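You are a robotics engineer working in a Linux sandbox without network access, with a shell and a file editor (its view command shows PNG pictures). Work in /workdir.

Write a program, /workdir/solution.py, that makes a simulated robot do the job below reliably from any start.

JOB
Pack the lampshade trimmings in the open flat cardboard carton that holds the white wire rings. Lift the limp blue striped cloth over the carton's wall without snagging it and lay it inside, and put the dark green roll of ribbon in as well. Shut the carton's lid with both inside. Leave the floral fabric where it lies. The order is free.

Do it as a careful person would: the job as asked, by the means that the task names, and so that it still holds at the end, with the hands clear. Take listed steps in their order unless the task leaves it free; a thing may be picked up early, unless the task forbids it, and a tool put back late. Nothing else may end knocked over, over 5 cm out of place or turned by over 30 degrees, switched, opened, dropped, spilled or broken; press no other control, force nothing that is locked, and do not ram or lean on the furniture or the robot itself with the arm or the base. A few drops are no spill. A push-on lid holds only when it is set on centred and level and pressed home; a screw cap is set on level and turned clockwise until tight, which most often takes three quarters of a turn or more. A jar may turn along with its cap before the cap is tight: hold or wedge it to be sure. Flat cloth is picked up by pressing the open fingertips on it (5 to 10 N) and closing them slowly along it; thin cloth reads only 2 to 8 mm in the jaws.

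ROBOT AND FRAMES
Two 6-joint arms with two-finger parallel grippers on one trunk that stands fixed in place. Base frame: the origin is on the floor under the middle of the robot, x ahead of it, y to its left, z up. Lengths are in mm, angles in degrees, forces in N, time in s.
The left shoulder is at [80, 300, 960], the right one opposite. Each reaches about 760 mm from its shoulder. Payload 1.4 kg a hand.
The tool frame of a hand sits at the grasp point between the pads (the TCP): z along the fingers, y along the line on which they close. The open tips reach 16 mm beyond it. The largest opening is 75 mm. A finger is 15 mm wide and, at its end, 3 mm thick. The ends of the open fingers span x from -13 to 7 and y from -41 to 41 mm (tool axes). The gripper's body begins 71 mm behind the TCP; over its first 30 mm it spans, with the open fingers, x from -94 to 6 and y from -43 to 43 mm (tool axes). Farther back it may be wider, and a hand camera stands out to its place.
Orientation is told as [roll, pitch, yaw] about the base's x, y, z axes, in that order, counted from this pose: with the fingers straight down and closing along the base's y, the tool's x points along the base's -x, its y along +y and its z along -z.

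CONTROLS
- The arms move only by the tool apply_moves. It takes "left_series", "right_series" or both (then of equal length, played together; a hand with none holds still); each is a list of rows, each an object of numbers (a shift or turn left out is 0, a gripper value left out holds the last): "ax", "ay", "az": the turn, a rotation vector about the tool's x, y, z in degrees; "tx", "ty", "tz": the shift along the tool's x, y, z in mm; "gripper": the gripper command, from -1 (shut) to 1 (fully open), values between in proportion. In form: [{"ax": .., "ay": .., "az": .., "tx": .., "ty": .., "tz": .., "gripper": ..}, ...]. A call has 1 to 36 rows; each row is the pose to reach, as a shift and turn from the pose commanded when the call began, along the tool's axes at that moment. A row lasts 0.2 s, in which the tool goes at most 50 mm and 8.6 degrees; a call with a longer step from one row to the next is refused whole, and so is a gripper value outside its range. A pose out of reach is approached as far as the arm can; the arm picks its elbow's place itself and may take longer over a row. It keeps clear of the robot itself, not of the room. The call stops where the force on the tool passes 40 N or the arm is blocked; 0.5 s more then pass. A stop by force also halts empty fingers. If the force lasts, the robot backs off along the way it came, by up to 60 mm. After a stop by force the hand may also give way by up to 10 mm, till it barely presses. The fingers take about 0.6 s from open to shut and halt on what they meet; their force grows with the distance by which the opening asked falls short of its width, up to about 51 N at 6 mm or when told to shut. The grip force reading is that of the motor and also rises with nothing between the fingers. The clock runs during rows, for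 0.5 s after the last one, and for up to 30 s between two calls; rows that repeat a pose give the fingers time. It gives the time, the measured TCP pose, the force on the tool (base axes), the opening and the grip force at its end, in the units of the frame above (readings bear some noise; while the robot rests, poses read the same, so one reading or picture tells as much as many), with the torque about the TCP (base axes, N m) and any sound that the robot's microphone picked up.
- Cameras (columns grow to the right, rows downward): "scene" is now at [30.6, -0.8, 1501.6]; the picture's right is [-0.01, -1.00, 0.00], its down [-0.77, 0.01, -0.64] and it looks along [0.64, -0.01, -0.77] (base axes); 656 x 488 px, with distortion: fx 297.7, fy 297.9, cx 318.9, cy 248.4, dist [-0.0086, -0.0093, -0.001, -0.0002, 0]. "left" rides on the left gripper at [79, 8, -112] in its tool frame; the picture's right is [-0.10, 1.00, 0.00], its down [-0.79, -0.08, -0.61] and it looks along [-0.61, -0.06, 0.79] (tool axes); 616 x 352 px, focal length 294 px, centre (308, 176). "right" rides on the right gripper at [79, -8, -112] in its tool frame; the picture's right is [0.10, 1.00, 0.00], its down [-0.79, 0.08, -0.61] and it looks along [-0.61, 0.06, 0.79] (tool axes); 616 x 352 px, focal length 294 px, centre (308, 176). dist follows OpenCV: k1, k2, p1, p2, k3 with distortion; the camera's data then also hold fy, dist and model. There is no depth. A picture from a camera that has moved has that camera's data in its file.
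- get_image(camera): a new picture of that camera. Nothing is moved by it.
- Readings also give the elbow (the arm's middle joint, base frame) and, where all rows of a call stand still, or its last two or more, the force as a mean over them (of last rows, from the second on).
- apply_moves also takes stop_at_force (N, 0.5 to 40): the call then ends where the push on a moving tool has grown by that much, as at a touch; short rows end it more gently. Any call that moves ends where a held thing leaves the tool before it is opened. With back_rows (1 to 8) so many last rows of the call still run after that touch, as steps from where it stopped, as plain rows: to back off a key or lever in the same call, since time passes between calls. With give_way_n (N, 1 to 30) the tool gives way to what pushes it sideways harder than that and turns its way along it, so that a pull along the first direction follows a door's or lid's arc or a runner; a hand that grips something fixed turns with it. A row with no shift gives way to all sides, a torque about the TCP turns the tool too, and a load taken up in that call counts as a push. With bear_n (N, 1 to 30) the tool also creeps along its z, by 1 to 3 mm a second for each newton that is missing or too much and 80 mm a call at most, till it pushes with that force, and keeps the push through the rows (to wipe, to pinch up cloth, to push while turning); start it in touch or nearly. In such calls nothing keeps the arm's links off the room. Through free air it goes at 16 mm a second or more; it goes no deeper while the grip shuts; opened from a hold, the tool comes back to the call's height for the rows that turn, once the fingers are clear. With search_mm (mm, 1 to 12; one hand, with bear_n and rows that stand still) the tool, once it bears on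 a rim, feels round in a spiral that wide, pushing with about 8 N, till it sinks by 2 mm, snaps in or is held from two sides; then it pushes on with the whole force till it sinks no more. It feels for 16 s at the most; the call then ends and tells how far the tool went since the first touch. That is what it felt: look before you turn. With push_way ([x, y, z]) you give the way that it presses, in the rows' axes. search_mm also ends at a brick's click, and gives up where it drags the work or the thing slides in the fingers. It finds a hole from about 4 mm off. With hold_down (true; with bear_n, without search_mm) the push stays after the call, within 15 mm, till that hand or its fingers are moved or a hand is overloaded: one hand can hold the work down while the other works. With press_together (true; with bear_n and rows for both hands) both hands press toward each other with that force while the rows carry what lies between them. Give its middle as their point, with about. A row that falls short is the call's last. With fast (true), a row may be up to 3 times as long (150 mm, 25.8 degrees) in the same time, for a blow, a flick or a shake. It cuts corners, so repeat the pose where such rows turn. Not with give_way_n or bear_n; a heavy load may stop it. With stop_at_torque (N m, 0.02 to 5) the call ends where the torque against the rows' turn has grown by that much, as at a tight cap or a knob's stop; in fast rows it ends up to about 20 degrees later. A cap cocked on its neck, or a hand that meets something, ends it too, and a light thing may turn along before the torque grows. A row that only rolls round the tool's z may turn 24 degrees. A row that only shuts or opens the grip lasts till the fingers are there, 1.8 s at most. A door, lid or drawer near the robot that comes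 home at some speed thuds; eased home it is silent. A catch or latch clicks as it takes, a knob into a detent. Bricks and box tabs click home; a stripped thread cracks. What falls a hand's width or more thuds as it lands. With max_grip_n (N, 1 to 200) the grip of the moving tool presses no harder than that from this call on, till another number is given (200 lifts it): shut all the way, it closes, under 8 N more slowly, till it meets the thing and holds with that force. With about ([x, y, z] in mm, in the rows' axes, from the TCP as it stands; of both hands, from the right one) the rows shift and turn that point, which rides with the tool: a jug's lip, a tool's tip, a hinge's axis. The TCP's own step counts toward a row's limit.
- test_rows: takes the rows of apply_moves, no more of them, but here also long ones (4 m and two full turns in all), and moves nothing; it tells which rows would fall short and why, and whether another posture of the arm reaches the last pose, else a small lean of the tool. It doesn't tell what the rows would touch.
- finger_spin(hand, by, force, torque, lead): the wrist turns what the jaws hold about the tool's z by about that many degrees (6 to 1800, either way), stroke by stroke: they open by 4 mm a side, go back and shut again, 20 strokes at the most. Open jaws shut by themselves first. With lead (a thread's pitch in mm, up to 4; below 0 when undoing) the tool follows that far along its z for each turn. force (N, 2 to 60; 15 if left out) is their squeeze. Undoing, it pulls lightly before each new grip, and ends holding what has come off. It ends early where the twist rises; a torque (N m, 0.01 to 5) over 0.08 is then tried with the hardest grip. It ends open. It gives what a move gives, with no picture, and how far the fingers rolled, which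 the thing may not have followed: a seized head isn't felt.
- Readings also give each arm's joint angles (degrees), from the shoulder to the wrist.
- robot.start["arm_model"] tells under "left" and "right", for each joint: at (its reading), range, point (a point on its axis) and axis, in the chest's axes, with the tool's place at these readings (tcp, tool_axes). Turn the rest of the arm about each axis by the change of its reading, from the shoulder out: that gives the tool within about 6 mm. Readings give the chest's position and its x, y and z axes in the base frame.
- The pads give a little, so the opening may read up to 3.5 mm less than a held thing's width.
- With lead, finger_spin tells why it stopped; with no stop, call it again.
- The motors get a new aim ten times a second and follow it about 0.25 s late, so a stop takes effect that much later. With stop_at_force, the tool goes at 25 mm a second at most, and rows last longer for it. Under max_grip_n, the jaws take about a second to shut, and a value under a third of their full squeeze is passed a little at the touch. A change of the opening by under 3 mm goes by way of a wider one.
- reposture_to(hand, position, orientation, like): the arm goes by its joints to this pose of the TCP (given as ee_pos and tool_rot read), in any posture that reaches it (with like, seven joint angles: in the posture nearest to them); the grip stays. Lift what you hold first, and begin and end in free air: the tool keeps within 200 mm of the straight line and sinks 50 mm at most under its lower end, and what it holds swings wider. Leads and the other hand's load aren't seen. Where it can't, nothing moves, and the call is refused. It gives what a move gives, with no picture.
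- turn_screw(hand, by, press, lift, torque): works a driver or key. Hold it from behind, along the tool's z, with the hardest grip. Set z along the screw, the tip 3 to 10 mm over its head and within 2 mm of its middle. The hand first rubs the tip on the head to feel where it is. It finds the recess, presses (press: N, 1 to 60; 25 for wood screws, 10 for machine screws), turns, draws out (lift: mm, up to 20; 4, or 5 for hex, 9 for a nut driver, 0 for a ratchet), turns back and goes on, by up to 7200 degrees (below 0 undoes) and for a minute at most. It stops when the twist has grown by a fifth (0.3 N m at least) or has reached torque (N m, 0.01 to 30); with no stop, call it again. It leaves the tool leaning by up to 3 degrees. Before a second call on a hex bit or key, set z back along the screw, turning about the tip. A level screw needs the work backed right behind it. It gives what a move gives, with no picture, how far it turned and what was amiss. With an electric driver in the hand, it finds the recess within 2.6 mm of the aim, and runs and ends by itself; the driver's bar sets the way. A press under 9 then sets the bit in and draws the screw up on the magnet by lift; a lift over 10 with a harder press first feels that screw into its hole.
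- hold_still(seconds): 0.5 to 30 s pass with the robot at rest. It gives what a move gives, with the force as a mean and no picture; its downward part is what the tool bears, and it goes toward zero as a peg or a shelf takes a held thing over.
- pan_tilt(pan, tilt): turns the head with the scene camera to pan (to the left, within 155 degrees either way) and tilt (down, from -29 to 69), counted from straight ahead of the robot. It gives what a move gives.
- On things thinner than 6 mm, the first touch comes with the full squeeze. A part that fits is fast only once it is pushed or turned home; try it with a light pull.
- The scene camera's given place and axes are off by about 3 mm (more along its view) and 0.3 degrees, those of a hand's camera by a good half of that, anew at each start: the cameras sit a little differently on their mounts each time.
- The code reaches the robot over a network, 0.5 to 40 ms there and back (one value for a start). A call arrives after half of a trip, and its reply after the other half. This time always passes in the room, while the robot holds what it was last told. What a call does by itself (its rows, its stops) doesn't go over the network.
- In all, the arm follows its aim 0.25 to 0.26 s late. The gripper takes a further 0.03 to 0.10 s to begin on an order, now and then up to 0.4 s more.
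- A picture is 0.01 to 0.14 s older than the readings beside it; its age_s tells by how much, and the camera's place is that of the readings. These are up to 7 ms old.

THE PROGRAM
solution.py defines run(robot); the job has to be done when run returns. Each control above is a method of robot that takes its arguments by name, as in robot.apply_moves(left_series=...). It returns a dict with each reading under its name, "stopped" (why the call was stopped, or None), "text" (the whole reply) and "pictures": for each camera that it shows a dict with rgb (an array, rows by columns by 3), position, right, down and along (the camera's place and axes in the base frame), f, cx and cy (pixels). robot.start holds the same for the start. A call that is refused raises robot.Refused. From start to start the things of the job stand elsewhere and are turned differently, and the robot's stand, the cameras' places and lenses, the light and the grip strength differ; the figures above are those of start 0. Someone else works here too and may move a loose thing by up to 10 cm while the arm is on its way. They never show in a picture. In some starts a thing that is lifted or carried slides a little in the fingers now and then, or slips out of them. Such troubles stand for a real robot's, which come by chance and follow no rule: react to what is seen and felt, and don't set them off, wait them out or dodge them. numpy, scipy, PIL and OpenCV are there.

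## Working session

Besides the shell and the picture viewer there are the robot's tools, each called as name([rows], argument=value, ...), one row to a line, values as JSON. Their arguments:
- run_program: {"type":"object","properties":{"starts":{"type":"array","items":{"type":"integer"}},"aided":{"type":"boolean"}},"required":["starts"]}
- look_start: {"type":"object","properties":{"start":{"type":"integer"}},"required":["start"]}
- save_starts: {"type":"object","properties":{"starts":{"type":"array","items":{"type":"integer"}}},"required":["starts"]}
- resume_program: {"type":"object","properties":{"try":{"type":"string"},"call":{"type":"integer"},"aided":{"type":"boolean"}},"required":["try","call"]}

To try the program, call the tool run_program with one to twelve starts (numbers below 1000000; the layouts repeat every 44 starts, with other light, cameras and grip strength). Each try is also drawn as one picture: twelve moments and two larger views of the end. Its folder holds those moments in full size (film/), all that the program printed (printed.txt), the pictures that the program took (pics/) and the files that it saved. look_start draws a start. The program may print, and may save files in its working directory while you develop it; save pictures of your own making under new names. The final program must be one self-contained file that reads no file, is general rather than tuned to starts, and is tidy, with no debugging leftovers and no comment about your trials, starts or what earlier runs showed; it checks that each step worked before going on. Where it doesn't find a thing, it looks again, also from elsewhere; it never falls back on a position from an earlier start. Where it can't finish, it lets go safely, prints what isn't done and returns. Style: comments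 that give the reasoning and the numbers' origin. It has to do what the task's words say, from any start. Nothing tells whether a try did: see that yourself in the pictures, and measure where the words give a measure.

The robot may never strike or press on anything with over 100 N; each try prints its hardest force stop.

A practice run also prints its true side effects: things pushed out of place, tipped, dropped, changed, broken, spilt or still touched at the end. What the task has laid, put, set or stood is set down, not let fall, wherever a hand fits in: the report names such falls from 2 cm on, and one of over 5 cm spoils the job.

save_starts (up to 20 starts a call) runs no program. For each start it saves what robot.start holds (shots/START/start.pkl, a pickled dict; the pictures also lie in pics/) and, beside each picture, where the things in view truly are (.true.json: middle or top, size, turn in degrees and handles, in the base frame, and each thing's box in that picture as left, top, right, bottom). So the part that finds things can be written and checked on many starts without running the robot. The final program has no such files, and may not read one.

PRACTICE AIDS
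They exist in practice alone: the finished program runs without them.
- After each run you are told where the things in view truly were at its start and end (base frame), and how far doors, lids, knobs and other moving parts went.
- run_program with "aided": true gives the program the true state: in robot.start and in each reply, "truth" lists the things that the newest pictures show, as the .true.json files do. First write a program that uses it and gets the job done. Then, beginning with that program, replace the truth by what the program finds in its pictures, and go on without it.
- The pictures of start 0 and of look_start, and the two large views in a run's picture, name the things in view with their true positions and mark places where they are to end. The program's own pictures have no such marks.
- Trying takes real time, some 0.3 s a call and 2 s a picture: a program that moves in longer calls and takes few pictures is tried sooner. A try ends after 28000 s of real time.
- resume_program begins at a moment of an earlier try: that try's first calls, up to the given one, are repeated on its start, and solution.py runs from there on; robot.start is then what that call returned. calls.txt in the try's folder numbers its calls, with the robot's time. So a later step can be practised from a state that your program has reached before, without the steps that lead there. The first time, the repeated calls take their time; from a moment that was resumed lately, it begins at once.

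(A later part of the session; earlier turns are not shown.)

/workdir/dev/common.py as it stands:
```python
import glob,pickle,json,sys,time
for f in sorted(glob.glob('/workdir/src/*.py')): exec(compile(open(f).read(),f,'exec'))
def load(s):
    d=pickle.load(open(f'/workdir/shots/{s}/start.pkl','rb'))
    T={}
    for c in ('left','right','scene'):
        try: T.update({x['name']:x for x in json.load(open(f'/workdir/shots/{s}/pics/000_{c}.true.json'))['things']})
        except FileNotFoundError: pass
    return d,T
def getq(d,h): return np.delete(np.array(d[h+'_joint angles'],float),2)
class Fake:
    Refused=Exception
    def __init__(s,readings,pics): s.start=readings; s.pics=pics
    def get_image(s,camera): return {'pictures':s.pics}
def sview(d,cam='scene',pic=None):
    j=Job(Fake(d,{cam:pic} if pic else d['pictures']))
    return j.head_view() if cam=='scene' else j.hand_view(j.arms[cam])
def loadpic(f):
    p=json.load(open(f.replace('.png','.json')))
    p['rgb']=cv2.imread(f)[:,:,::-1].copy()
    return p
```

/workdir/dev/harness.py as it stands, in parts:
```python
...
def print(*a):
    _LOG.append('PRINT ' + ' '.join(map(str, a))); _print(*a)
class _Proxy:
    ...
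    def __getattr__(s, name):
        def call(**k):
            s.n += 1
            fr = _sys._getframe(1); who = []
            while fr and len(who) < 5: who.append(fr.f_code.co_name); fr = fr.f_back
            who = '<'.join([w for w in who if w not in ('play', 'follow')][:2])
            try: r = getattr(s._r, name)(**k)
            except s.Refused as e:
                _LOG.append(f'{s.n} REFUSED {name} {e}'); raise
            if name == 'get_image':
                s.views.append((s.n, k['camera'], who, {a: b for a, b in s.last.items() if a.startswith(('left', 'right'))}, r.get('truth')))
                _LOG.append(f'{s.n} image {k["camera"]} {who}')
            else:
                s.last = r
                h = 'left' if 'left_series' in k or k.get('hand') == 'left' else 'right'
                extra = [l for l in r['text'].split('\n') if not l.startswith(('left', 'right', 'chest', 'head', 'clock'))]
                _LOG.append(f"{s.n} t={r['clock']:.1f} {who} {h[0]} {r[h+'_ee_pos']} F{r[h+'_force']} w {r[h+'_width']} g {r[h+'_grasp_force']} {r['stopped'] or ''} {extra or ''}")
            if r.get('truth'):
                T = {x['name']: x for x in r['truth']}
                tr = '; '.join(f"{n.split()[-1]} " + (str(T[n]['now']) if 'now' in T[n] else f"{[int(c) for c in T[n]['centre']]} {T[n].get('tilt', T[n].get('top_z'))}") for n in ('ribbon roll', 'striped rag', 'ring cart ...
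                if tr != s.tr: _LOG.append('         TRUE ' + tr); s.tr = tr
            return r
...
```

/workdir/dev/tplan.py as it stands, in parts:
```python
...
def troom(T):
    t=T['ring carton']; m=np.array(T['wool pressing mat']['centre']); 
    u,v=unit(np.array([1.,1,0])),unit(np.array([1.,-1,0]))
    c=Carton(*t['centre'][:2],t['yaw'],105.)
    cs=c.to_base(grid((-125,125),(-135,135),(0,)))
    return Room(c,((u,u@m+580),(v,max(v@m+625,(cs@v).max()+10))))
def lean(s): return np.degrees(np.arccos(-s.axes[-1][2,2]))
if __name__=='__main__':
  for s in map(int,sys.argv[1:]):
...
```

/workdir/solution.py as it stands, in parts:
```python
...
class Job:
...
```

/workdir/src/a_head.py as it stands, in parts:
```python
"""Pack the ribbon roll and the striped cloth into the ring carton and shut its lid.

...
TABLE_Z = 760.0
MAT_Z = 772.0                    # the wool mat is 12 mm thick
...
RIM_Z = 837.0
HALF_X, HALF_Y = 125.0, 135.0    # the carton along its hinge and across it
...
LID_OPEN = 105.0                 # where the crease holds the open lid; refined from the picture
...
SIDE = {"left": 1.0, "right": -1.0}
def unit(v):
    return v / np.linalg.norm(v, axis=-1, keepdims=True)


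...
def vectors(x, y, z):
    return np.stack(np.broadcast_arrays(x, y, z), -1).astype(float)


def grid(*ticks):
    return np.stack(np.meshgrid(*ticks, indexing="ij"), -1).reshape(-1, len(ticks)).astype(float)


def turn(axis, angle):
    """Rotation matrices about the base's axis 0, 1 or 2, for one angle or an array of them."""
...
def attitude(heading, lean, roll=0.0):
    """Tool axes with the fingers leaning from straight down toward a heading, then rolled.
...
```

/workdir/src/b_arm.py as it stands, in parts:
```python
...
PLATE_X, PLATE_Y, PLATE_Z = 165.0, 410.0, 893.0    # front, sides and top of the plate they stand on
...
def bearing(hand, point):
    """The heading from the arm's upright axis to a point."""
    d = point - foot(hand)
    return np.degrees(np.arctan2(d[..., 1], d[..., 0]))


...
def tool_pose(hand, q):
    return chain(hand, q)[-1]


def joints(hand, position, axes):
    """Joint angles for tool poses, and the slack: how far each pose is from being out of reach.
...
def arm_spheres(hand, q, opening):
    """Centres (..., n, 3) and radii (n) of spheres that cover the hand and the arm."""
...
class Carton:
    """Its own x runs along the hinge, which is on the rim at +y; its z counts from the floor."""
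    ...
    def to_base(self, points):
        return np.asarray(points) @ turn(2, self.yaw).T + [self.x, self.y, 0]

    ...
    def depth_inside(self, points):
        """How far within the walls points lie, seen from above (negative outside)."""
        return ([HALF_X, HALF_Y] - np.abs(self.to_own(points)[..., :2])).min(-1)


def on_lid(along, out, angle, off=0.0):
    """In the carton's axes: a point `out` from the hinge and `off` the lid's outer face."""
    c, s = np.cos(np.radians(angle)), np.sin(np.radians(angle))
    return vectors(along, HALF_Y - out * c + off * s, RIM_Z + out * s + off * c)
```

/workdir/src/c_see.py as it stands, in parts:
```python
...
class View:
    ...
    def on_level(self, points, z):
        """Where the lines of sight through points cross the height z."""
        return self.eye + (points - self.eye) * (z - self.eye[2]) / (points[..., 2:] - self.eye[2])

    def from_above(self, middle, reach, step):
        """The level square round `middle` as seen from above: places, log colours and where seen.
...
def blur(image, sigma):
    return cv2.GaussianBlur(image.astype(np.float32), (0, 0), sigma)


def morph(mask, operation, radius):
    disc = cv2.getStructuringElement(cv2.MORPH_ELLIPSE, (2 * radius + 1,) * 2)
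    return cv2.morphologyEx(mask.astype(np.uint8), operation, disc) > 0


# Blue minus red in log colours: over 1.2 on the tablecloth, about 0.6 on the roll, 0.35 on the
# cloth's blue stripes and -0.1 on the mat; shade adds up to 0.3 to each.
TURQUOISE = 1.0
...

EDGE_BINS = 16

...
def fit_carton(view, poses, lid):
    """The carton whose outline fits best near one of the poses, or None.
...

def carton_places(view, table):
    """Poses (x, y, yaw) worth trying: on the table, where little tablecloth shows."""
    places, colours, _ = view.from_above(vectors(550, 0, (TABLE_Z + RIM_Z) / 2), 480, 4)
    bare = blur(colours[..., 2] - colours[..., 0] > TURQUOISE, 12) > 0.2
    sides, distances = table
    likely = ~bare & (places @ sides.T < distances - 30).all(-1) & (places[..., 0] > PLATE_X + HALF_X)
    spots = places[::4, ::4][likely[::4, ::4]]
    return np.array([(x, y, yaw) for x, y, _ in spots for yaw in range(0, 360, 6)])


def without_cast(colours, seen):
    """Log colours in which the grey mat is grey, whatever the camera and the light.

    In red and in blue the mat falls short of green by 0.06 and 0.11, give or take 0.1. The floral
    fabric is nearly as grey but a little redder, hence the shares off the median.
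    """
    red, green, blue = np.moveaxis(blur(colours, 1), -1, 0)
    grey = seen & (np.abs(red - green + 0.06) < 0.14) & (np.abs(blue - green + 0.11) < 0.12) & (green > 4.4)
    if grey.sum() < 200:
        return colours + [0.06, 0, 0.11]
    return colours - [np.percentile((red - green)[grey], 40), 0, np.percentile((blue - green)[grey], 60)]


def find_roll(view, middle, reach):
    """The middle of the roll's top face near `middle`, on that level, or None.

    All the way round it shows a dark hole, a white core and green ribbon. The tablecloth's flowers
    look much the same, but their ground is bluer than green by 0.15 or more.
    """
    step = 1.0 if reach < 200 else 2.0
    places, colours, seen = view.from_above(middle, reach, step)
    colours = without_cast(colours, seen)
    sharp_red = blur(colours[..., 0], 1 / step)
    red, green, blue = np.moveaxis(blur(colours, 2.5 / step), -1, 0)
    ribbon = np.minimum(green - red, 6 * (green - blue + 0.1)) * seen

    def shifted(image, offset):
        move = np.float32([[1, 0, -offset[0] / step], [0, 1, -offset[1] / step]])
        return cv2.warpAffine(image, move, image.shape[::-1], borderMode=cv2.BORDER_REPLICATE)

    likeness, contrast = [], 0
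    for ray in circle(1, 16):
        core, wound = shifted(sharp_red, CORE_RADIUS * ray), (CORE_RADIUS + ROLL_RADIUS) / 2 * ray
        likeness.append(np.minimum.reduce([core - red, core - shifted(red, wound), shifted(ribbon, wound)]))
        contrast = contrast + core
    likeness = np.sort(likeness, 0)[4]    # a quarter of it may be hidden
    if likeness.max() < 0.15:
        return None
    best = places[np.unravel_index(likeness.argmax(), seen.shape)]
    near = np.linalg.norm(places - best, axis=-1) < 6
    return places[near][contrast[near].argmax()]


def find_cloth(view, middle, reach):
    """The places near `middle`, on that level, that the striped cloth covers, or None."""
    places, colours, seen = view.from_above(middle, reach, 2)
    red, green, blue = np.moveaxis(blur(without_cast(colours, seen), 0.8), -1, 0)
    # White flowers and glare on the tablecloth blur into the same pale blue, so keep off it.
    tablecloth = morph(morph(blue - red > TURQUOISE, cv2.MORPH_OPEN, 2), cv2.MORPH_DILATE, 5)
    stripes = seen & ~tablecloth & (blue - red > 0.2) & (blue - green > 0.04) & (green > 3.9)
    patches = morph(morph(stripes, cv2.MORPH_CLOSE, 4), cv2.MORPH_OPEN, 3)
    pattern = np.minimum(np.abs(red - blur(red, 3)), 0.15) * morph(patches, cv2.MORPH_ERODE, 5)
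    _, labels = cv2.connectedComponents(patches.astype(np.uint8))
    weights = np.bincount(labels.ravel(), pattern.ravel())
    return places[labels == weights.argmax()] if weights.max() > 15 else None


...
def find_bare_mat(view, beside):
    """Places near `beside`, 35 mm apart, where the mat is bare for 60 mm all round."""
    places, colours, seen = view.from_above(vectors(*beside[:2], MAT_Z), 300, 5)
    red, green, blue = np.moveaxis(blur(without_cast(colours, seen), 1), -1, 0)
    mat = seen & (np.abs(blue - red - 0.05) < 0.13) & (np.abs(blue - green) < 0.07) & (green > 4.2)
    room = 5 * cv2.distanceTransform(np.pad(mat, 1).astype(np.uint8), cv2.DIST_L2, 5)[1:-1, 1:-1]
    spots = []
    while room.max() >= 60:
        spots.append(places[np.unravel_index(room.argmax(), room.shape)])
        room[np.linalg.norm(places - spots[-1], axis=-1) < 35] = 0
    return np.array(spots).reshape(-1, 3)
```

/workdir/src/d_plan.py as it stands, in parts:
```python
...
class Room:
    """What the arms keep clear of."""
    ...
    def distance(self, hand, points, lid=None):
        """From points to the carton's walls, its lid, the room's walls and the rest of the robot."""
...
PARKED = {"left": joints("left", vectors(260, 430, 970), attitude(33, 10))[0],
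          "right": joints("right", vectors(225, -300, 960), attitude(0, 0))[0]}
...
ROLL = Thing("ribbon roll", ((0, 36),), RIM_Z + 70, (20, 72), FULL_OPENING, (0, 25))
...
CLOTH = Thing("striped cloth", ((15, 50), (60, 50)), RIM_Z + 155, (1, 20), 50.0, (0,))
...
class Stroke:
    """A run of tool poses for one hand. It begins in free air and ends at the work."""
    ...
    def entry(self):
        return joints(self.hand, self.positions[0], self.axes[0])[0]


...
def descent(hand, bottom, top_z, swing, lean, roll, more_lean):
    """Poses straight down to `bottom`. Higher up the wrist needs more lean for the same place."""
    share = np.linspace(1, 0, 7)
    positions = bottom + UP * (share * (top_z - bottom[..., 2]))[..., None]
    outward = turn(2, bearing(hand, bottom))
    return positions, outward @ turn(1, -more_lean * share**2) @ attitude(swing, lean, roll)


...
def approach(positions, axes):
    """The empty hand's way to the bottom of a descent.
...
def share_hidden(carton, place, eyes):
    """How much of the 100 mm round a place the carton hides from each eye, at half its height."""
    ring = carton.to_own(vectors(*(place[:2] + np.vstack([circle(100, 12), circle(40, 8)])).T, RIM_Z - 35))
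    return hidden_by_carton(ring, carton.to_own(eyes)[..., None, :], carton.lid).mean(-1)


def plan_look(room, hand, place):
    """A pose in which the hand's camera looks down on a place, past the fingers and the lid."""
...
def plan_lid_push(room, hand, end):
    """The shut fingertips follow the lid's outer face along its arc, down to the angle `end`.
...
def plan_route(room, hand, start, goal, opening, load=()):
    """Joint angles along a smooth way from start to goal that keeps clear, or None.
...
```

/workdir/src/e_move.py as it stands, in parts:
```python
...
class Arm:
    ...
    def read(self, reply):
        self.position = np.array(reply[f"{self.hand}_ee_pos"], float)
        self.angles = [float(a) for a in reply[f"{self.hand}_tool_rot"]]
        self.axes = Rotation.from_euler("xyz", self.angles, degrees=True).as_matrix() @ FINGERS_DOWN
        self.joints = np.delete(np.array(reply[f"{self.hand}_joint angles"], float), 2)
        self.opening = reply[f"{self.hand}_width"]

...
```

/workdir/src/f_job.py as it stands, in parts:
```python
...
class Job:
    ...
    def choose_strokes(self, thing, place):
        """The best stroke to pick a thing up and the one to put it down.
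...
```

View /workdir/dev/z.jpg

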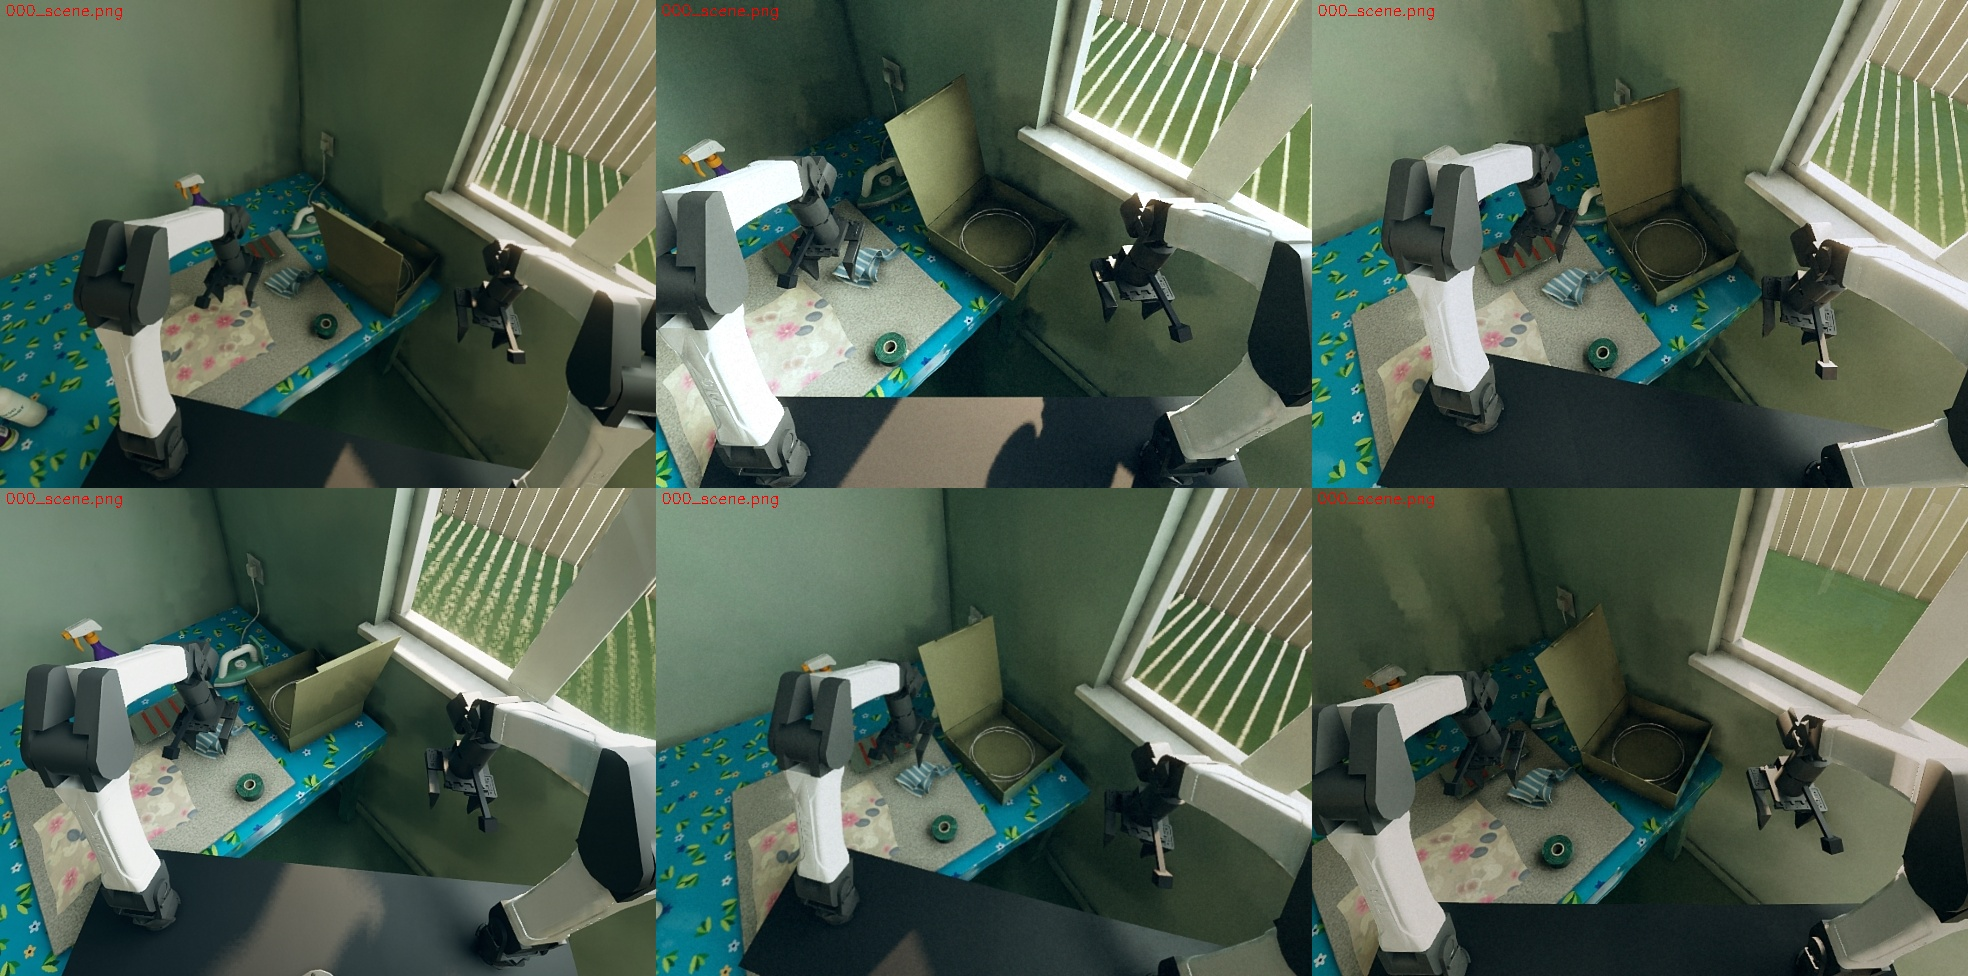

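```bash
cd /workdir/dev && cat > t.py <<'E'
from common import *
rows=[]
for s in (28,40,19,18):
    d,T=load(s); v=sview(d)
    P,C,S=v.from_above(vectors(550,100,TABLE_Z),700,4)
    C2=blur(without_cast(C,S),1); r,g,b=np.moveaxis(C2,-1,0)
    im=np.clip(np.exp(C)-12,0,255).astype(np.uint8)[...,::-1]
    cm=lambda a,lo,hi: cv2.applyColorMap(np.clip((a-lo)/(hi-lo)*255,0,255).astype(np.uint8)*S.astype(np.uint8),cv2.COLORMAP_JET)
    m=morph(S&(b-r>0.7)&(b-g>0.1),cv2.MORPH_OPEN,2)
    rows.append(np.hstack([im,cm(b-r,0,1.5),cm(b-g,-.4,.3),cm(m*1.,0,1)])[::-1])
cv2.imwrite('z.jpg',np.vstack(rows))
E
python3 t.py
```

```text
(no output)
```

View /workdir/dev/z.jpg

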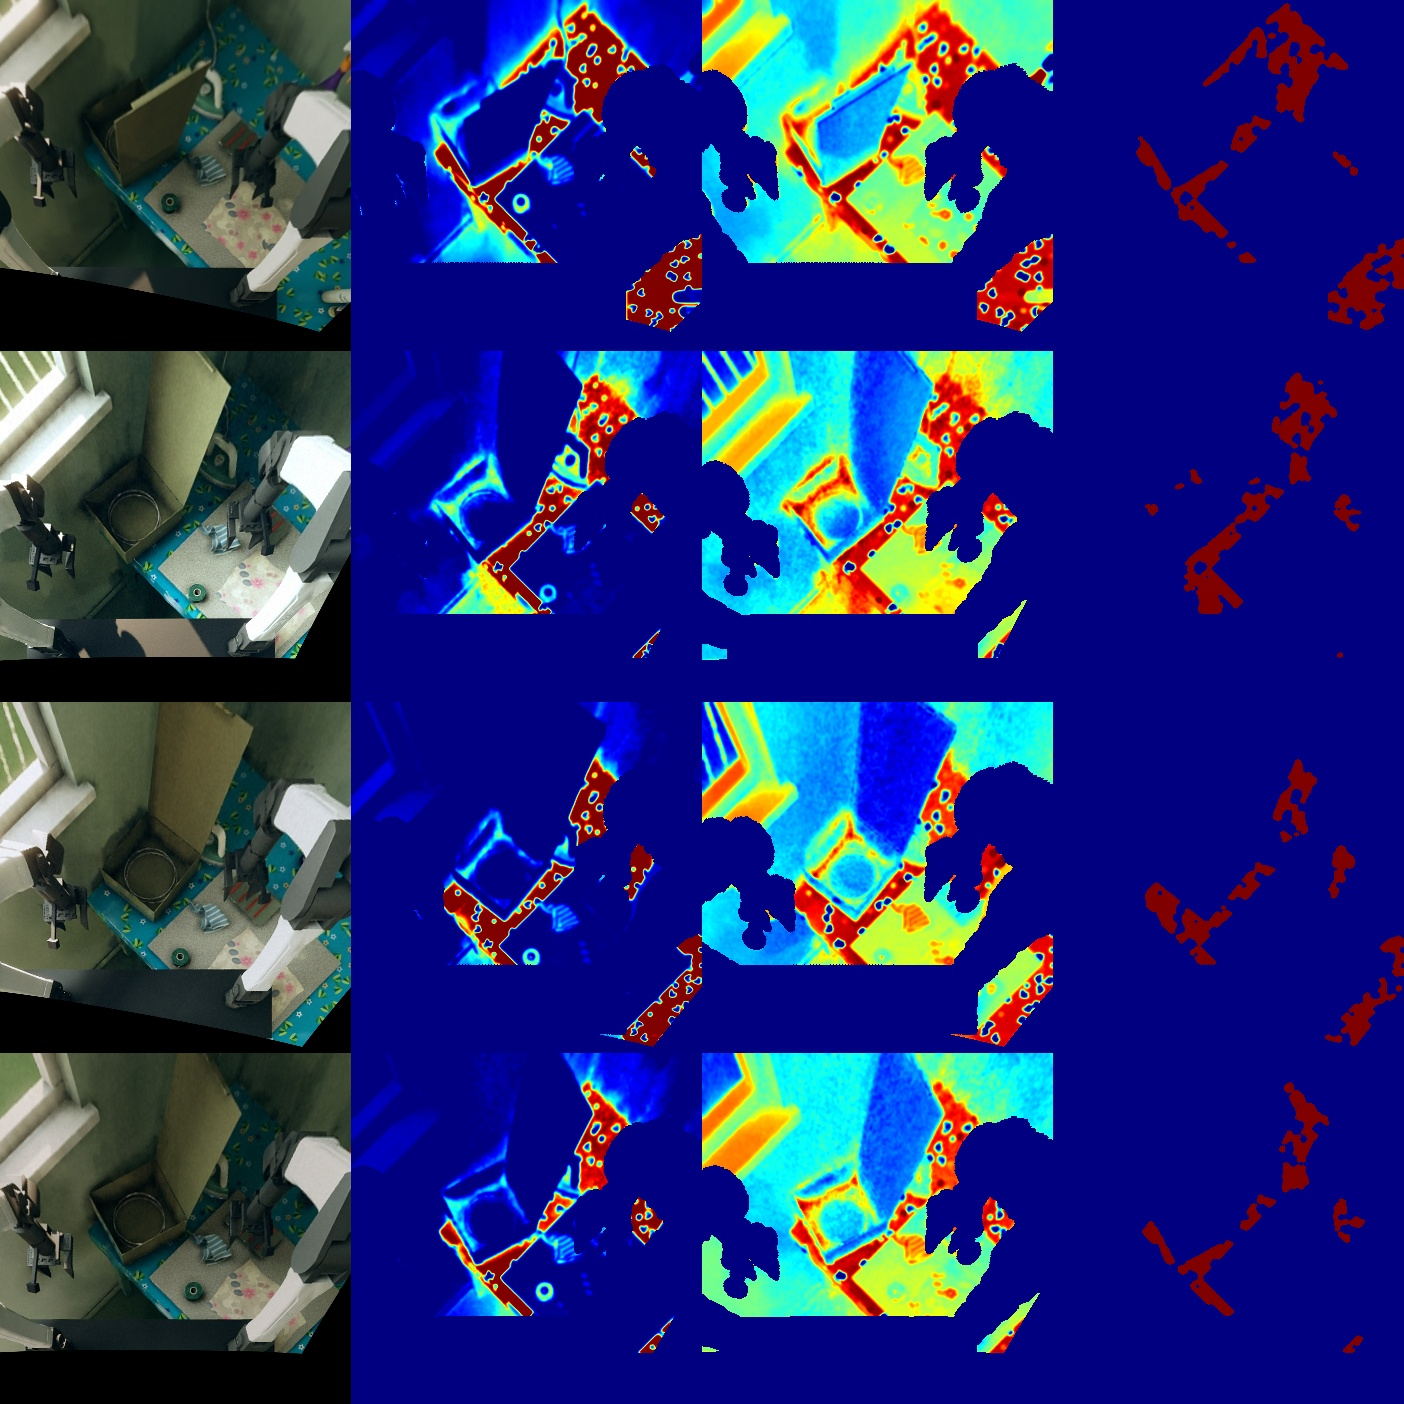

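```bash
cd /workdir && python3 - <<'E'
def sub(f,a,b):
    s=open(f).read(); assert s.count(a)==1,(f,a,s.count(a)); open(f,'w').write(s.replace(a,b))
def cut(f,a,b,new):
    s=open(f).read(); i=s.index(a); j=s.index(b,i); old=s[i:j]; open(f,'w').write(s[:i]+new+s[j:]); return old
f='src/c_see.py'
wc=cut(f,'def without_cast','def find_roll','')
cut(f,'# Blue minus red in log','EDGE_BINS = 16',wc+'''def is_tablecloth(red, blue):
    """Blue exceeds red by over 1.4 on it, by 0.6 on the roll and by 0.4 on the cloth's stripes."""
    return blue - red > 1.05


def is_mat(red, green, blue):
    """Shade from the lamp leaves the bluer daylight, which adds up to 0.15."""
    return (np.abs(blue - red - 0.05) < 0.13) & (np.abs(blue - green) < 0.07) & (green > 4.2)


def find_table(view):
    """The table's sides as outward directions, and how far its cloth is seen to go in each."""
    places, colours, seen = view.from_above(vectors(550, 100, TABLE_Z), 700, 4)
    red, green, blue = np.moveaxis(blur(without_cast(colours, seen), 1), -1, 0)
    tablecloth = morph(seen & is_tablecloth(red, blue), cv2.MORPH_OPEN, 2)
    mat = morph(seen & is_mat(red, green, blue), cv2.MORPH_OPEN, 3)
    border = places[morph(mat, cv2.MORPH_GRADIENT, 1) & morph(tablecloth, cv2.MORPH_DILATE, 6)]
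    if len(border) < 50:
        return None

    # The mat lies square on the table. Seen along its sides, its border piles up in a few bins.
    def piling(yaw):
        bins = ((border @ turn(2, yaw))[:, :2] / 6 + 1000).astype(int)
        return sum((np.bincount(b) ** 2).sum() for b in bins.T)

    sides = turn(2, max(range(90), key=piling) + np.arange(0, 360, 90))[..., 0]
    return sides, np.percentile(places[tablecloth] @ sides.T, 99.8, axis=0)


''')
cut(f,'def carton_places','def find_roll','''def carton_places(view, table):
    """Poses (x, y, yaw) worth trying: at the table, and showing hardly any tablecloth or mat."""
    places, colours, seen = view.from_above(vectors(550, 0, RIM_Z), 700, 4)
    red, green, blue = np.moveaxis(blur(without_cast(colours, seen), 1), -1, 0)
    not_card = blur(seen & (is_tablecloth(red, blue) | is_mat(red, green, blue)), 5)
    sides, distances = table
    spots = places[::4, ::4][not_card[::4, ::4] < 0.5]
    # The carton may hide the table's end, so its middle may lie a little beyond what is seen of it.
    spots = spots[(spots @ sides.T < distances + 120).all(-1) & (spots[:, 0] > PLATE_X + HALF_X)]
    poses = np.array([(x, y, yaw) for x, y, _ in spots for yaw in range(0, 360, 6)]).reshape(-1, 3)
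    faces = np.vstack([grid((-90, 90), (-100, 100), (RIM_Z,)), on_lid(*grid((-90, 90), (80, 230)).T, LID_OPEN)])
    points = view.on_level(faces @ turn(2, -poses[:, 2]) + vectors(poses[:, :1], poses[:, 1:2], 0), RIM_Z)
    cells = np.clip((points - places[0, 0]) / 4, 0, len(places) - 1).astype(int)
    return poses[not_card[cells[..., 0], cells[..., 1]].mean(1) < 0.25]


''')
sub(f,'morph(blue - red > TURQUOISE, cv2.MORPH_OPEN, 2)','morph(is_tablecloth(red, blue), cv2.MORPH_OPEN, 2)')
sub(f,'mat = seen & (np.abs(blue - red - 0.05) < 0.13) & (np.abs(blue - green) < 0.07) & (green > 4.2)','mat = seen & is_mat(red, green, blue)')
sub('dev/common.py',"exec(compile(open(f).read(),f,'exec'))","exec(compile(open(f).read().replace('    evidence, length, carton = max(','    globals().update(FITS=fits); evidence, length, carton = max('),f,'exec'))")
E
cat > dev/tcarton.py <<'E'
from common import *
def report(s,v,T):
    t0=time.time()
    tb=find_table(v); m=np.array(T['wool pressing mat']['centre'])
    if tb is None: print(s,'NO TABLE'); return
    P=carton_places(v,tb)
    c=fit_carton(v,P,LID_OPEN); t=T['ring carton']
    err=lambda c: np.array([c.x-t['centre'][0],c.y-t['centre'][1],(c.yaw-t['yaw']+180)%360-180])
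    good=[f for f in FITS if abs(err(f[2])).max()<20]; bad=[f for f in FITS if abs(err(f[2])).max()>=20]
    g=max(good or [(0,1,0)],key=lambda f:f[0]); b=max(bad or [(0,1,0)],key=lambda f:f[0])
    print(s,'tab %.0f %.0f %.0f'%(np.degrees(np.arctan2(tb[0][0,1],tb[0][0,0])),*(tb[1]-tb[0]@m)[[0,3]]),len(P)//1000,c and 'err %.0f lid %.0f %.1fs'%(abs(err(c)).max(),c.lid,time.time()-t0),'good %.0f %.2f bad %.0f %.2f'%(g[0],g[0]/g[1],b[0],b[0]/b[1]),flush=True)
if __name__=='__main__':
  for s in map(int,sys.argv[1:]):
    d,T=load(s); report(s,sview(d),T)
E
cd dev; export OMP_NUM_THREADS=1; (python3 tcarton.py $(seq 0 23) > /tmp/a.txt 2>&1 & python3 tcarton.py $(seq 24 47) > /tmp/b.txt 2>&1; wait); cat /tmp/a.txt /tmp/b.txt
```

```text
Traceback (most recent call last):
  File "/workdir/dev/tcarton.py", line 14, in <module>
    d,T=load(s); report(s,sview(d),T)
                 ~~~~~~^^^^^^^^^^^^^^
  File "/workdir/dev/tcarton.py", line 9, in report
    good=[f for f in FITS if abs(err(f[2])).max()<20]; bad=[f for f in FITS if abs(err(f[2])).max()>=20]
                     ^^^^
NameError: name 'FITS' is not defined
Traceback (most recent call last):
  File "/workdir/dev/tcarton.py", line 14, in <module>
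    d,T=load(s); report(s,sview(d),T)
                 ~~~~~~^^^^^^^^^^^^^^
  File "/workdir/dev/tcarton.py", line 9, in report
    good=[f for f in FITS if abs(err(f[2])).max()<20]; bad=[f for f in FITS if abs(err(f[2])).max()>=20]
                     ^^^^
NameError: name 'FITS' is not defined
```

```bash
cd /workdir/dev; sed -i "1s#.*#exec(open('/workdir/dev/common.py').read())#" tcarton.py; export OMP_NUM_THREADS=1; (python3 tcarton.py $(seq 0 23) > /tmp/a.txt 2>&1 & python3 tcarton.py $(seq 24 47) > /tmp/b.txt 2>&1; wait); cat /tmp/a.txt /tmp/b.txt
```

```text
0 tab 44 561 611 56 err 2 lid 106 3.2s good 450 0.50 bad 350 0.40
1 tab 44 561 616 80 err 3 lid 104 3.7s good 620 0.54 bad 458 0.41
2 tab 45 556 612 109 err 1 lid 106 5.0s good 565 0.53 bad 436 0.40
3 tab 45 551 609 79 err 3 lid 104 5.0s good 582 0.62 bad 444 0.49
4 tab 44 565 607 71 err 5 lid 105 4.7s good 474 0.54 bad 375 0.44
5 tab 44 579 615 85 err 5 lid 106 3.8s good 431 0.52 bad 336 0.42
6 tab 46 545 614 110 err 4 lid 106 4.2s good 407 0.50 bad 256 0.28
7 tab 45 548 600 66 err 4 lid 106 3.0s good 534 0.52 bad 377 0.37
8 tab 45 562 606 101 err 3 lid 107 3.6s good 443 0.51 bad 380 0.42
9 tab 45 558 599 132 err 4 lid 105 4.4s good 528 0.57 bad 406 0.46
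10 tab 45 554 606 71 err 3 lid 104 3.0s good 584 0.61 bad 419 0.43
11 tab 45 560 607 121 err 0 lid 106 4.0s good 419 0.47 bad 294 0.33
12 tab 46 537 606 56 err 5 lid 106 3.0s good 448 0.45 bad 343 0.35
13 tab 45 563 607 127 err 7 lid 106 4.5s good 520 0.53 bad 414 0.44
14 tab 45 558 613 66 err 3 lid 106 2.8s good 553 0.55 bad 448 0.45
15 tab 46 549 605 106 err 8 lid 104 3.9s good 563 0.56 bad 426 0.49
16 tab 44 558 600 110 err 3 lid 106 3.8s good 443 0.52 bad 344 0.42
17 tab 44 548 587 118 err 11 lid 104 4.3s good 567 0.56 bad 444 0.49
18 tab 45 552 606 143 err 6 lid 105 4.4s good 582 0.57 bad 449 0.45
19 tab 45 546 605 120 err 6 lid 103 3.8s good 558 0.54 bad 449 0.49
20 tab 46 554 612 137 err 8 lid 104 4.3s good 399 0.53 bad 263 0.46
21 tab 44 558 601 136 err 1 lid 104 4.4s good 684 0.58 bad 557 0.53
22 tab 45 549 593 83 err 3 lid 104 3.1s good 663 0.60 bad 537 0.58
23 tab 45 552 604 69 err 2 lid 106 2.8s good 497 0.48 bad 392 0.37
24 tab 45 558 607 130 err 6 lid 105 4.2s good 666 0.62 bad 480 0.46
25 tab 46 564 619 131 err 14 lid 106 4.4s good 511 0.51 bad 405 0.50
26 tab 44 564 608 94 err 4 lid 106 3.4s good 407 0.44 bad 268 0.27
27 tab 46 557 619 120 err 7 lid 106 4.0s good 492 0.53 bad 364 0.40
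28 tab 46 559 601 133 err 13 lid 105 4.9s good 335 0.45 bad 259 0.37
29 tab 45 558 599 131 err 4 lid 105 5.2s good 542 0.59 bad 431 0.49
30 tab 45 551 598 120 err 5 lid 104 4.8s good 506 0.48 bad 414 0.41
31 tab 44 545 605 74 err 11 lid 106 3.1s good 509 0.51 bad 385 0.39
32 tab 45 546 611 87 err 2 lid 106 3.4s good 367 0.42 bad 277 0.29
33 tab 45 554 617 65 err 2 lid 106 2.6s good 525 0.59 bad 425 0.50
34 tab 45 363 610 110 err 2 lid 106 3.6s good 502 0.58 bad 373 0.43
35 tab 45 563 625 77 err 3 lid 106 2.9s good 395 0.54 bad 290 0.42
36 tab 45 568 603 113 err 7 lid 106 3.8s good 595 0.54 bad 456 0.46
37 tab 44 570 605 108 err 4 lid 106 4.3s good 551 0.58 bad 416 0.55
38 tab 45 556 603 128 err 6 lid 105 4.4s good 773 0.64 bad 569 0.48
39 tab 45 560 607 105 err 28 lid 105 3.8s good 0 0.00 bad 210 0.42
40 tab 44 556 594 127 err 1 lid 104 4.2s good 566 0.52 bad 405 0.38
41 tab 45 544 602 127 err 4 lid 104 4.1s good 516 0.54 bad 391 0.45
42 tab 46 544 580 132 err 5 lid 105 4.1s good 464 0.49 bad 381 0.49
43 tab 45 549 607 89 err 4 lid 106 3.1s good 490 0.52 bad 355 0.39
44 tab 44 564 612 102 err 7 lid 106 3.7s good 404 0.46 bad 328 0.45
45 tab 45 551 603 82 err 4 lid 104 3.7s good 699 0.62 bad 527 0.46
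46 tab 47 542 615 114 err 7 lid 106 4.4s good 597 0.54 bad 496 0.43
47 tab 45 548 598 128 err 6 lid 104 4.1s good 669 0.61 bad 508 0.47
```

```bash
cd /workdir/dev; cat > tplan.py <<'E'
exec(open('/workdir/dev/common.py').read())
def troom(T):
    t=T['ring carton']; m=np.array(T['wool pressing mat']['centre']); 
    u,v=unit(np.array([1.,1,0])),unit(np.array([1.,-1,0]))
    c=Carton(*t['centre'][:2],t['yaw'],105.)
    cs=c.to_base(grid((-125,125),(-135,135),(0,)))
    return Room(c,((u,u@m+575),(v,max(v@m+625,(cs@v).max()+10))))
def lean(s): return np.degrees(np.arccos(-s.axes[-1][2,2]))
def route(room,h,a,b,op,load=()):
    w=plan_route(room,h,a,b,op,load)
    if w is None: return 'XX'
    c,r=arm_spheres(h,w,op); return '%2.0f'%min(99,(room.distance(h,c)-r).min())
if __name__=='__main__':
  for s in map(int,sys.argv[1:]):
    d,T=load(s); room=troom(T); t0=time.time(); out=f'{s:2d} y{room.carton.yaw:4.0f} back'
    j=Job(Fake(d,d['pictures'])); j.room=room
    for h,a in j.arms.items():
        p,R=tool_pose(h,PARKED[h]); mid=vectors(240,a.position[1],935)
        P=np.vstack([np.linspace(a.position,mid,12),np.linspace(mid,p,6)])
        q,sl=joints(h,P,np.repeat(a.axes[None],18,0)); c,r=arm_spheres(h,q,0); g=(room.distance(h,c)-r)[:,:-5].min(1)
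        out+=f' {min(g[0],99):.0f}/{min(g.min(),99):.0f}/{sl.min():.0f}'
    for th,n in ((ROLL,'ribbon roll'),(CLOTH,'striped rag')):
        pl=np.array([*T[n]['centre'][:2],MAT_Z]); out+=' |'
        try: a,b=j.choose_strokes(th,pl)
        except Trouble: out+=' NONE'; continue
        h=a.hand; e=Stroke(h,*approach(a.positions,a.axes),0).entry()
        out+=f' {h[0]} {a.cost:2.0f}/{lean(a):2.0f} {b.cost:2.0f}/{lean(b):2.0f}'+(' RELAY' if room.carton.depth_inside(b.positions[-1])<0 else '')
        out+=' r '+' '.join([route(room,h,PARKED[h],e,75),route(room,h,a.entry(),b.entry(),63 if th is ROLL else 5,th.load),route(room,h,b.entry(),PARKED[h],th.release)])
        if th is ROLL: j.roll_place=b.positions[-1]
    c=vectors(room.carton.x,room.carton.y,MAT_Z)
    out+=f' | hid {share_hidden(room.carton,c,j.head_place):.1f} '+' '.join(f'{min(999,plan_look(room,h,c).cost):.0f}' for h in SIDE)
    for r,end in ((room,40),(replace(room,carton=replace(room.carton,lid=42.)),0)):
        p=min((plan_lid_push(r,h,end) for h in SIDE),key=lambda s:s.cost)
        out+=f' | {p.hand[0]} {p.cost:.0f} r '+route(r,p.hand,PARKED[p.hand],p.entry(),0)+' '+route(replace(r,sweep=r.carton.lid-end),p.hand,p.entry(),PARKED[p.hand],0)
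    print(out,flush=True)
E
export OMP_NUM_THREADS=1; (python3 tplan.py $(seq 0 21) > /tmp/a.txt 2>&1 & python3 tplan.py $(seq 22 43) > /tmp/b.txt 2>&1; wait); cat /tmp/a.txt /tmp/b.txt
```

```text
Traceback (most recent call last):
  File "/workdir/dev/tplan.py", line 24, in <module>
    try: a,b=j.choose_strokes(th,pl)
             ~~~~~~~~~~~~~~~~^^^^^^^
  File "/workdir/src/f_job.py", line 219, in choose_strokes
    picks = [plan_pick(self.room, hand, thing, place, lean) for hand in SIDE for lean in thing.leans]
             ~~~~~~~~~^^^^^^^^^^^^^^^^^^^^^^^^^^^^^^^^^^^^^
  File "/workdir/src/d_plan.py", line 162, in plan_pick
    return best_stroke(hand, poses, cost, (-110, -20, 0), (110, 40, 35))
  File "/workdir/src/d_plan.py", line 118, in best_stroke
    numbers, least = optimise(lambda x: cost(x.T, *poses(x.T[..., None])), low, high)
                     ~~~~~~~~^^^^^^^^^^^^^^^^^^^^^^^^^^^^^^^^^^^^^^^^^^^^^^^^^^^^^^^^
  File "/workdir/src/d_plan.py", line 79, in optimise
    costs = cost(trials)
  File "/workdir/src/d_plan.py", line 118, in <lambda>
    numbers, least = optimise(lambda x: cost(x.T, *poses(x.T[..., None])), low, high)
                                        ~~~~^^^^^^^^^^^^^^^^^^^^^^^^^^^^^
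  File "/workdir/src/d_plan.py", line 158, in cost
    in_and_out = [np.concatenate(both, 1) for both in zip(approach(*lift), lift)]
                  ~~~~~~~~~~~~~~^^^^^^^^^
ValueError: all the input arrays must have same number of dimensions, but the array at index 0 has 3 dimension(s) and the array at index 1 has 2 dimension(s)
Traceback (most recent call last):
  File "/workdir/dev/tplan.py", line 24, in <module>
    try: a,b=j.choose_strokes(th,pl)
             ~~~~~~~~~~~~~~~~^^^^^^^
  File "/workdir/src/f_job.py", line 219, in choose_strokes
    picks = [plan_pick(self.room, hand, thing, place, lean) for hand in SIDE for lean in thing.leans]
             ~~~~~~~~~^^^^^^^^^^^^^^^^^^^^^^^^^^^^^^^^^^^^^
  File "/workdir/src/d_plan.py", line 162, in plan_pick
    return best_stroke(hand, poses, cost, (-110, -20, 0), (110, 40, 35))
  File "/workdir/src/d_plan.py", line 118, in best_stroke
    numbers, least = optimise(lambda x: cost(x.T, *poses(x.T[..., None])), low, high)
                     ~~~~~~~~^^^^^^^^^^^^^^^^^^^^^^^^^^^^^^^^^^^^^^^^^^^^^^^^^^^^^^^^
  File "/workdir/src/d_plan.py", line 79, in optimise
    costs = cost(trials)
  File "/workdir/src/d_plan.py", line 118, in <lambda>
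    numbers, least = optimise(lambda x: cost(x.T, *poses(x.T[..., None])), low, high)
                                        ~~~~^^^^^^^^^^^^^^^^^^^^^^^^^^^^^
  File "/workdir/src/d_plan.py", line 158, in cost
    in_and_out = [np.concatenate(both, 1) for both in zip(approach(*lift), lift)]
                  ~~~~~~~~~~~~~~^^^^^^^^^
ValueError: all the input arrays must have same number of dimensions, but the array at index 0 has 3 dimension(s) and the array at index 1 has 2 dimension(s)
```

```bash
cd /workdir; cat > dev/ed.py <<'E'
def P(f): return f if f.startswith('/') else '/workdir/src/'+{'a':'a_head','b':'b_arm','c':'c_see','d':'d_plan','e':'e_move','f':'f_job'}[f]+'.py'
def sub(f,a,b):
    f=P(f); s=open(f).read(); assert s.count(a)==1,(f,a,s.count(a)); open(f,'w').write(s.replace(a,b))
def cut(f,a,b,new):
    f=P(f); s=open(f).read(); i=s.index(a); j=s.index(b,i) if b else len(s); old=s[i:j]; open(f,'w').write(s[:i]+new+s[j:]); return old
E
cd dev; python3 - <<'E'
from ed import *
sub('d','''    outward = turn(2, bearing(hand, bottom))
    return positions, outward @ turn(1, -more_lean * share**2) @ attitude(swing, lean, roll)
''','''    axes = turn(2, bearing(hand, bottom)) @ turn(1, -more_lean * share**2) @ attitude(swing, lean, roll)
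    return np.broadcast_to(positions, axes.shape[:-1]), axes
''')
E
export OMP_NUM_THREADS=1; (python3 tplan.py $(seq 0 21) > /tmp/a.txt 2>&1 & python3 tplan.py $(seq 22 43) > /tmp/b.txt 2>&1; wait); cat /tmp/a.txt /tmp/b.txt
```

```text
 0 y 125 back 99/78/45 15/15/45 | l  3/25  2/21 r 25 24 25 | l  1/ 0  4/27 r 25 25 25 | hid 0.1 4 4 | r 1 r 25 25 | r 2 r 25 25
 1 y -43 back 92/78/45 27/27/47 | l  2/11 11/12 r 25 25 25 | l  1/ 7  4/22 r 25 25 25 | hid 0.0 5 4 | l 3 r 25 25 | l 3 r 25 25
 2 y 142 back 99/78/44 25/25/47 | l  2/16 16/13 r 25 25 25 | l  1/ 1  4/21 r 25 25 25 | hid 0.0 5 4 | r 1 r 25 25 | r 3 r 25 25
 3 y -45 back 93/78/43 24/24/47 | r  1/ 1  1/ 1 r 25 25 25 | l  2/12  3/24 r 25 25 25 | hid 0.0 4 4 | l 3 r 25 25 | r 3 r 25 25
 4 y  44 back 17/17/44 27/27/46 | r  3/30  6/33 r 25 25 25 | l  7/31 35/60 r 25 25 25 | hid 0.1 5 6 | l 1 r 25 25 | l 3 r 25 25
 5 y 133 back 99/78/46 30/30/47 | l  3/25 11/36 r 25 25 25 | l  1/ 2 10/44 r 25 25 25 | hid 0.0 6 4 | r 1 r 25 25 | r 3 r 25 25
 6 y 128 back 99/78/45 40/40/47 | l  3/25  3/27 r 25 25 25 | l  1/ 2  8/35 r 25 25 25 | hid 0.6 5 19 | l 2 r 25 25 | l 3 r 25 25
 7 y 137 back 99/78/42 24/24/46 | l  3/19 10/24 r 25 25 25 | l  1/ 1  4/24 r 25 25 25 | hid 0.0 5 4 | r 1 r 25 25 | r 2 r 25 25
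 8 y 138 back 99/78/45 27/27/47 | l  3/25  2/23 r 25 25 25 | l  1/ 1  5/32 r 25 25 25 | hid 0.0 5 5 | r 1 r 25 25 | r 3 r 25 25
 9 y -34 back 99/78/45 44/44/47 | r  1/ 7  2/10 r 25 25 25 | l  1/ 5 10/45 r 25 25 25 | hid 0.0 6 4 | l 3 r 25 25 | r 4 r 25 25
10 y -57 back 99/78/43 43/43/47 | r  1/ 0  1/ 0 r 25 25 25 | l  1/ 1  4/25 r 25 25 24 | hid 0.0 5 4 | l 5 r 25 25 | r 3 r 25 25
11 y  42 back 99/78/46 9/9/47 | r  1/ 0  2/ 3 r 25 25 25 | l  5/ 9  3/17 RELAY r 24 25 25 | hid 0.1 13 4 | l 1 r 25 25 | r 2 r 25 25
12 y 124 back 99/78/44 38/38/45 | l  6/20  7/22 r 25 25 25 | l  1/ 1  3/23 r 25 25 25 | hid 0.3 4 12 | r 1 r 25 25 | l 3 r 25 25
13 y 136 back 99/78/45 13/13/46 | r  3/25  3/24 r 25 25 25 | r  8/37  8/40 r 25 25 25 | hid 0.0 8 4 | r 1 r 25 25 | r 3 r 25 25
14 y 126 back 99/78/46 8/8/47 | l  3/25  3/27 r 25 25 25 | l  1/ 2  7/32 r 25 25 25 | hid 0.1 5 4 | r 1 r 25 25 | r 2 r 25 25
15 y -55 back 99/78/44 10/10/47 | r  1/ 0  2/ 7 r 25 25 25 | l  1/ 2  6/29 r 25 25 25 | hid 0.0 5 4 | l 5 r 25 25 | r 5 r 25 25
16 y 131 back 99/78/45 33/33/47 | l  3/25  8/32 r 25 25 25 | l  1/ 2 11/37 r 25 25 25 | hid 0.1 6 4 | r 1 r 25 25 | r 3 r 25 25
17 y -49 back 99/78/44 42/42/47 | r  1/ 9  1/ 9 r 25 25 25 | l  1/ 1  5/28 r 25 25 25 | hid 0.0 5 4 | l 4 r 25 25 | r 3 r 25 25
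18 y -28 back 72/72/46 54/54/46 | l  3/24  2/23 r 25 25 25 | l  2/17  6/25 r 25 25 25 | hid 0.0 5 4 | l 2 r 25 25 | l 4 r 25 25
19 y -51 back 93/78/45 39/39/45 | l  2/16  6/16 r 25 25 22 | l  1/ 0  3/25 r 25 25 25 | hid 0.0 4 4 | l 4 r 25 25 | l 3 r 25 25
20 y -46 back 99/78/44 82/77/47 | r  1/ 1  2/ 7 r 25 25 25 | r  8/37  3/30 r 25 25 25 | hid 0.0 8 4 | l 5 r 25 25 | r 4 r 25 25
21 y -45 back 46/46/45 29/29/47 | l  1/ 9  2/ 5 r 25 25 25 | l  2/11  2/17 r 25 25 25 | hid 0.0 4 4 | l 3 r 25 25 | l 2 r 25 25
22 y -45 back 99/78/46 10/10/46 | r  1/ 0  1/ 1 r 25 25 25 | l  2/11  5/34 r 25 25 25 | hid 0.0 5 4 | l 3 r 25 25 | r 3 r 25 25
23 y 128 back 99/78/45 22/22/48 | l  3/25  3/27 r 25 25 25 | l  1/ 2  8/34 r 25 25 25 | hid 0.1 5 4 | r 1 r 25 25 | r 2 r 25 25
24 y -35 back 25/25/44 30/30/47 | l  1/ 0  2/ 6 r 25 25 25 | l  2/11  3/23 r 25 25 25 | hid 0.0 4 5 | l 3 r 25 25 | l 3 r 25 25
25 y -58 back 99/78/46 22/22/45 | r  2/15  1/14 r 25 25 25 | l  1/ 2  6/32 r 25 25 25 | hid 0.0 5 4 | l 5 r 25 25 | r 3 r 25 25
26 y 130 back 99/78/45 37/37/47 | l  3/27  3/26 r 25 24 25 | l  1/ 1  7/29 r 25 25 25 | hid 0.1 5 6 | r 1 r 25 25 | r 3 r 25 25
27 y  29 back 90/78/45 57/57/47 | r 18/ 9  4/ 4 r 21 14 25 | l  4/18 21/58 r 25 25 25 | hid 0.0 5 4 | l 1 r 25 25 | r 3 r 25 25
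28 y  58 back 99/78/45 95/77/47 | r  3/25  7/31 r 25 24 25 | l  4/14  1/ 7 RELAY r 25 18 25 | hid 0.8 23 6 | l 2 r 25 25 | r 4 r 25 25
29 y -39 back 99/78/45 12/12/46 | r  1/ 1  3/ 8 r 25 25 25 | l  2/12  7/34 r 25 25 25 | hid 0.0 5 4 | l 3 r 25 25 | r 4 r 25 25
30 y -44 back 99/78/44 36/36/47 | r  3/25  2/22 r 25 25 25 | l  1/ 1  5/33 r 25 25 24 | hid 0.0 5 5 | l 4 r 25 25 | l 4 r 25 25
31 y 113 back 99/78/46 54/54/47 | l  4/33  7/32 r 25 25 25 | l  1/ 2 10/38 r 25 25 25 | hid 0.3 6 5 | r 1 r 25 25 | r 2 r 25 25
32 y 122 back 99/78/45 48/48/47 | l  3/25 16/40 r 25 25 25 | l  1/ 3 13/48 r 25 25 25 | hid 0.1 6 4 | r 1 r 25 25 | r 2 r 25 25
33 y  47 back 83/78/44 26/26/46 | r  1/ 8  1/ 9 r 25 25 25 | NONE | hid 0.1 8 4 | l 1 r 25 25 | r 2 r 25 25
34 y -36 back 32/32/45 30/30/46 | l  1/ 0  2/ 6 r 25 25 25 | l  1/ 7  3/24 r 25 25 25 | hid 0.0 4 5 | l 3 r 25 25 | l 3 r 25 25
35 y  36 back 99/78/46 65/65/46 | r 24/40  2/39 r 21 13 25 | l  4/24  2/14 RELAY r 25 25 25 | hid 0.2 11 4 | l 2 r 25 25 | r 2 r 25 25
36 y -51 back 99/78/44 54/54/46 | r  8/20  5/17 r 25 25 25 | l  1/ 1  5/33 r 25 25 25 | hid 0.0 5 4 | l 5 r 25 25 | r 4 r 25 25
37 y -50 back 99/78/44 20/20/47 | r  1/ 2  1/ 4 r 25 25 25 | l  1/ 2  7/38 r 25 25 25 | hid 0.0 6 4 | l 4 r 25 25 | r 3 r 25 25
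38 y -45 back 89/78/46 27/27/47 | r  1/ 0  1/ 0 r 25 25 25 | l  2/12  3/24 r 25 25 25 | hid 0.0 4 4 | l 3 r 25 25 | r 3 r 25 25
39 y 139 back 99/78/46 7/7/47 | r  1/ 1  4/11 r 25 25 25 | r  8/37  4/31 r 25 25 25 | hid 0.0 9 4 | r 1 r 25 25 | r 2 r 25 25
40 y -38 back 99/78/45 59/59/47 | l  3/24  2/26 r 25 25 25 | l  1/ 2  7/37 r 25 25 25 | hid 0.0 5 4 | l 3 r 25 25 | l 4 r 25 25
41 y -41 back 99/78/44 14/14/47 | r  3/25  2/22 r 25 25 25 | l  1/ 4  8/43 r 25 25 25 | hid 0.0 6 5 | l 3 r 25 25 | r 5 r 25 25
42 y -45 back 99/78/45 9/9/47 | r  1/ 5  1/ 5 r 25 25 25 | l  2/11  5/33 r 25 25 25 | hid 0.0 5 4 | l 3 r 25 25 | r 3 r 25 25
43 y 137 back 99/78/46 9/9/47 | l  3/25  9/35 r 25 25 25 | l  1/ 2 11/46 r 25 25 25 | hid 0.1 6 5 | r 1 r 25 25 | r 3 r 25 25
```

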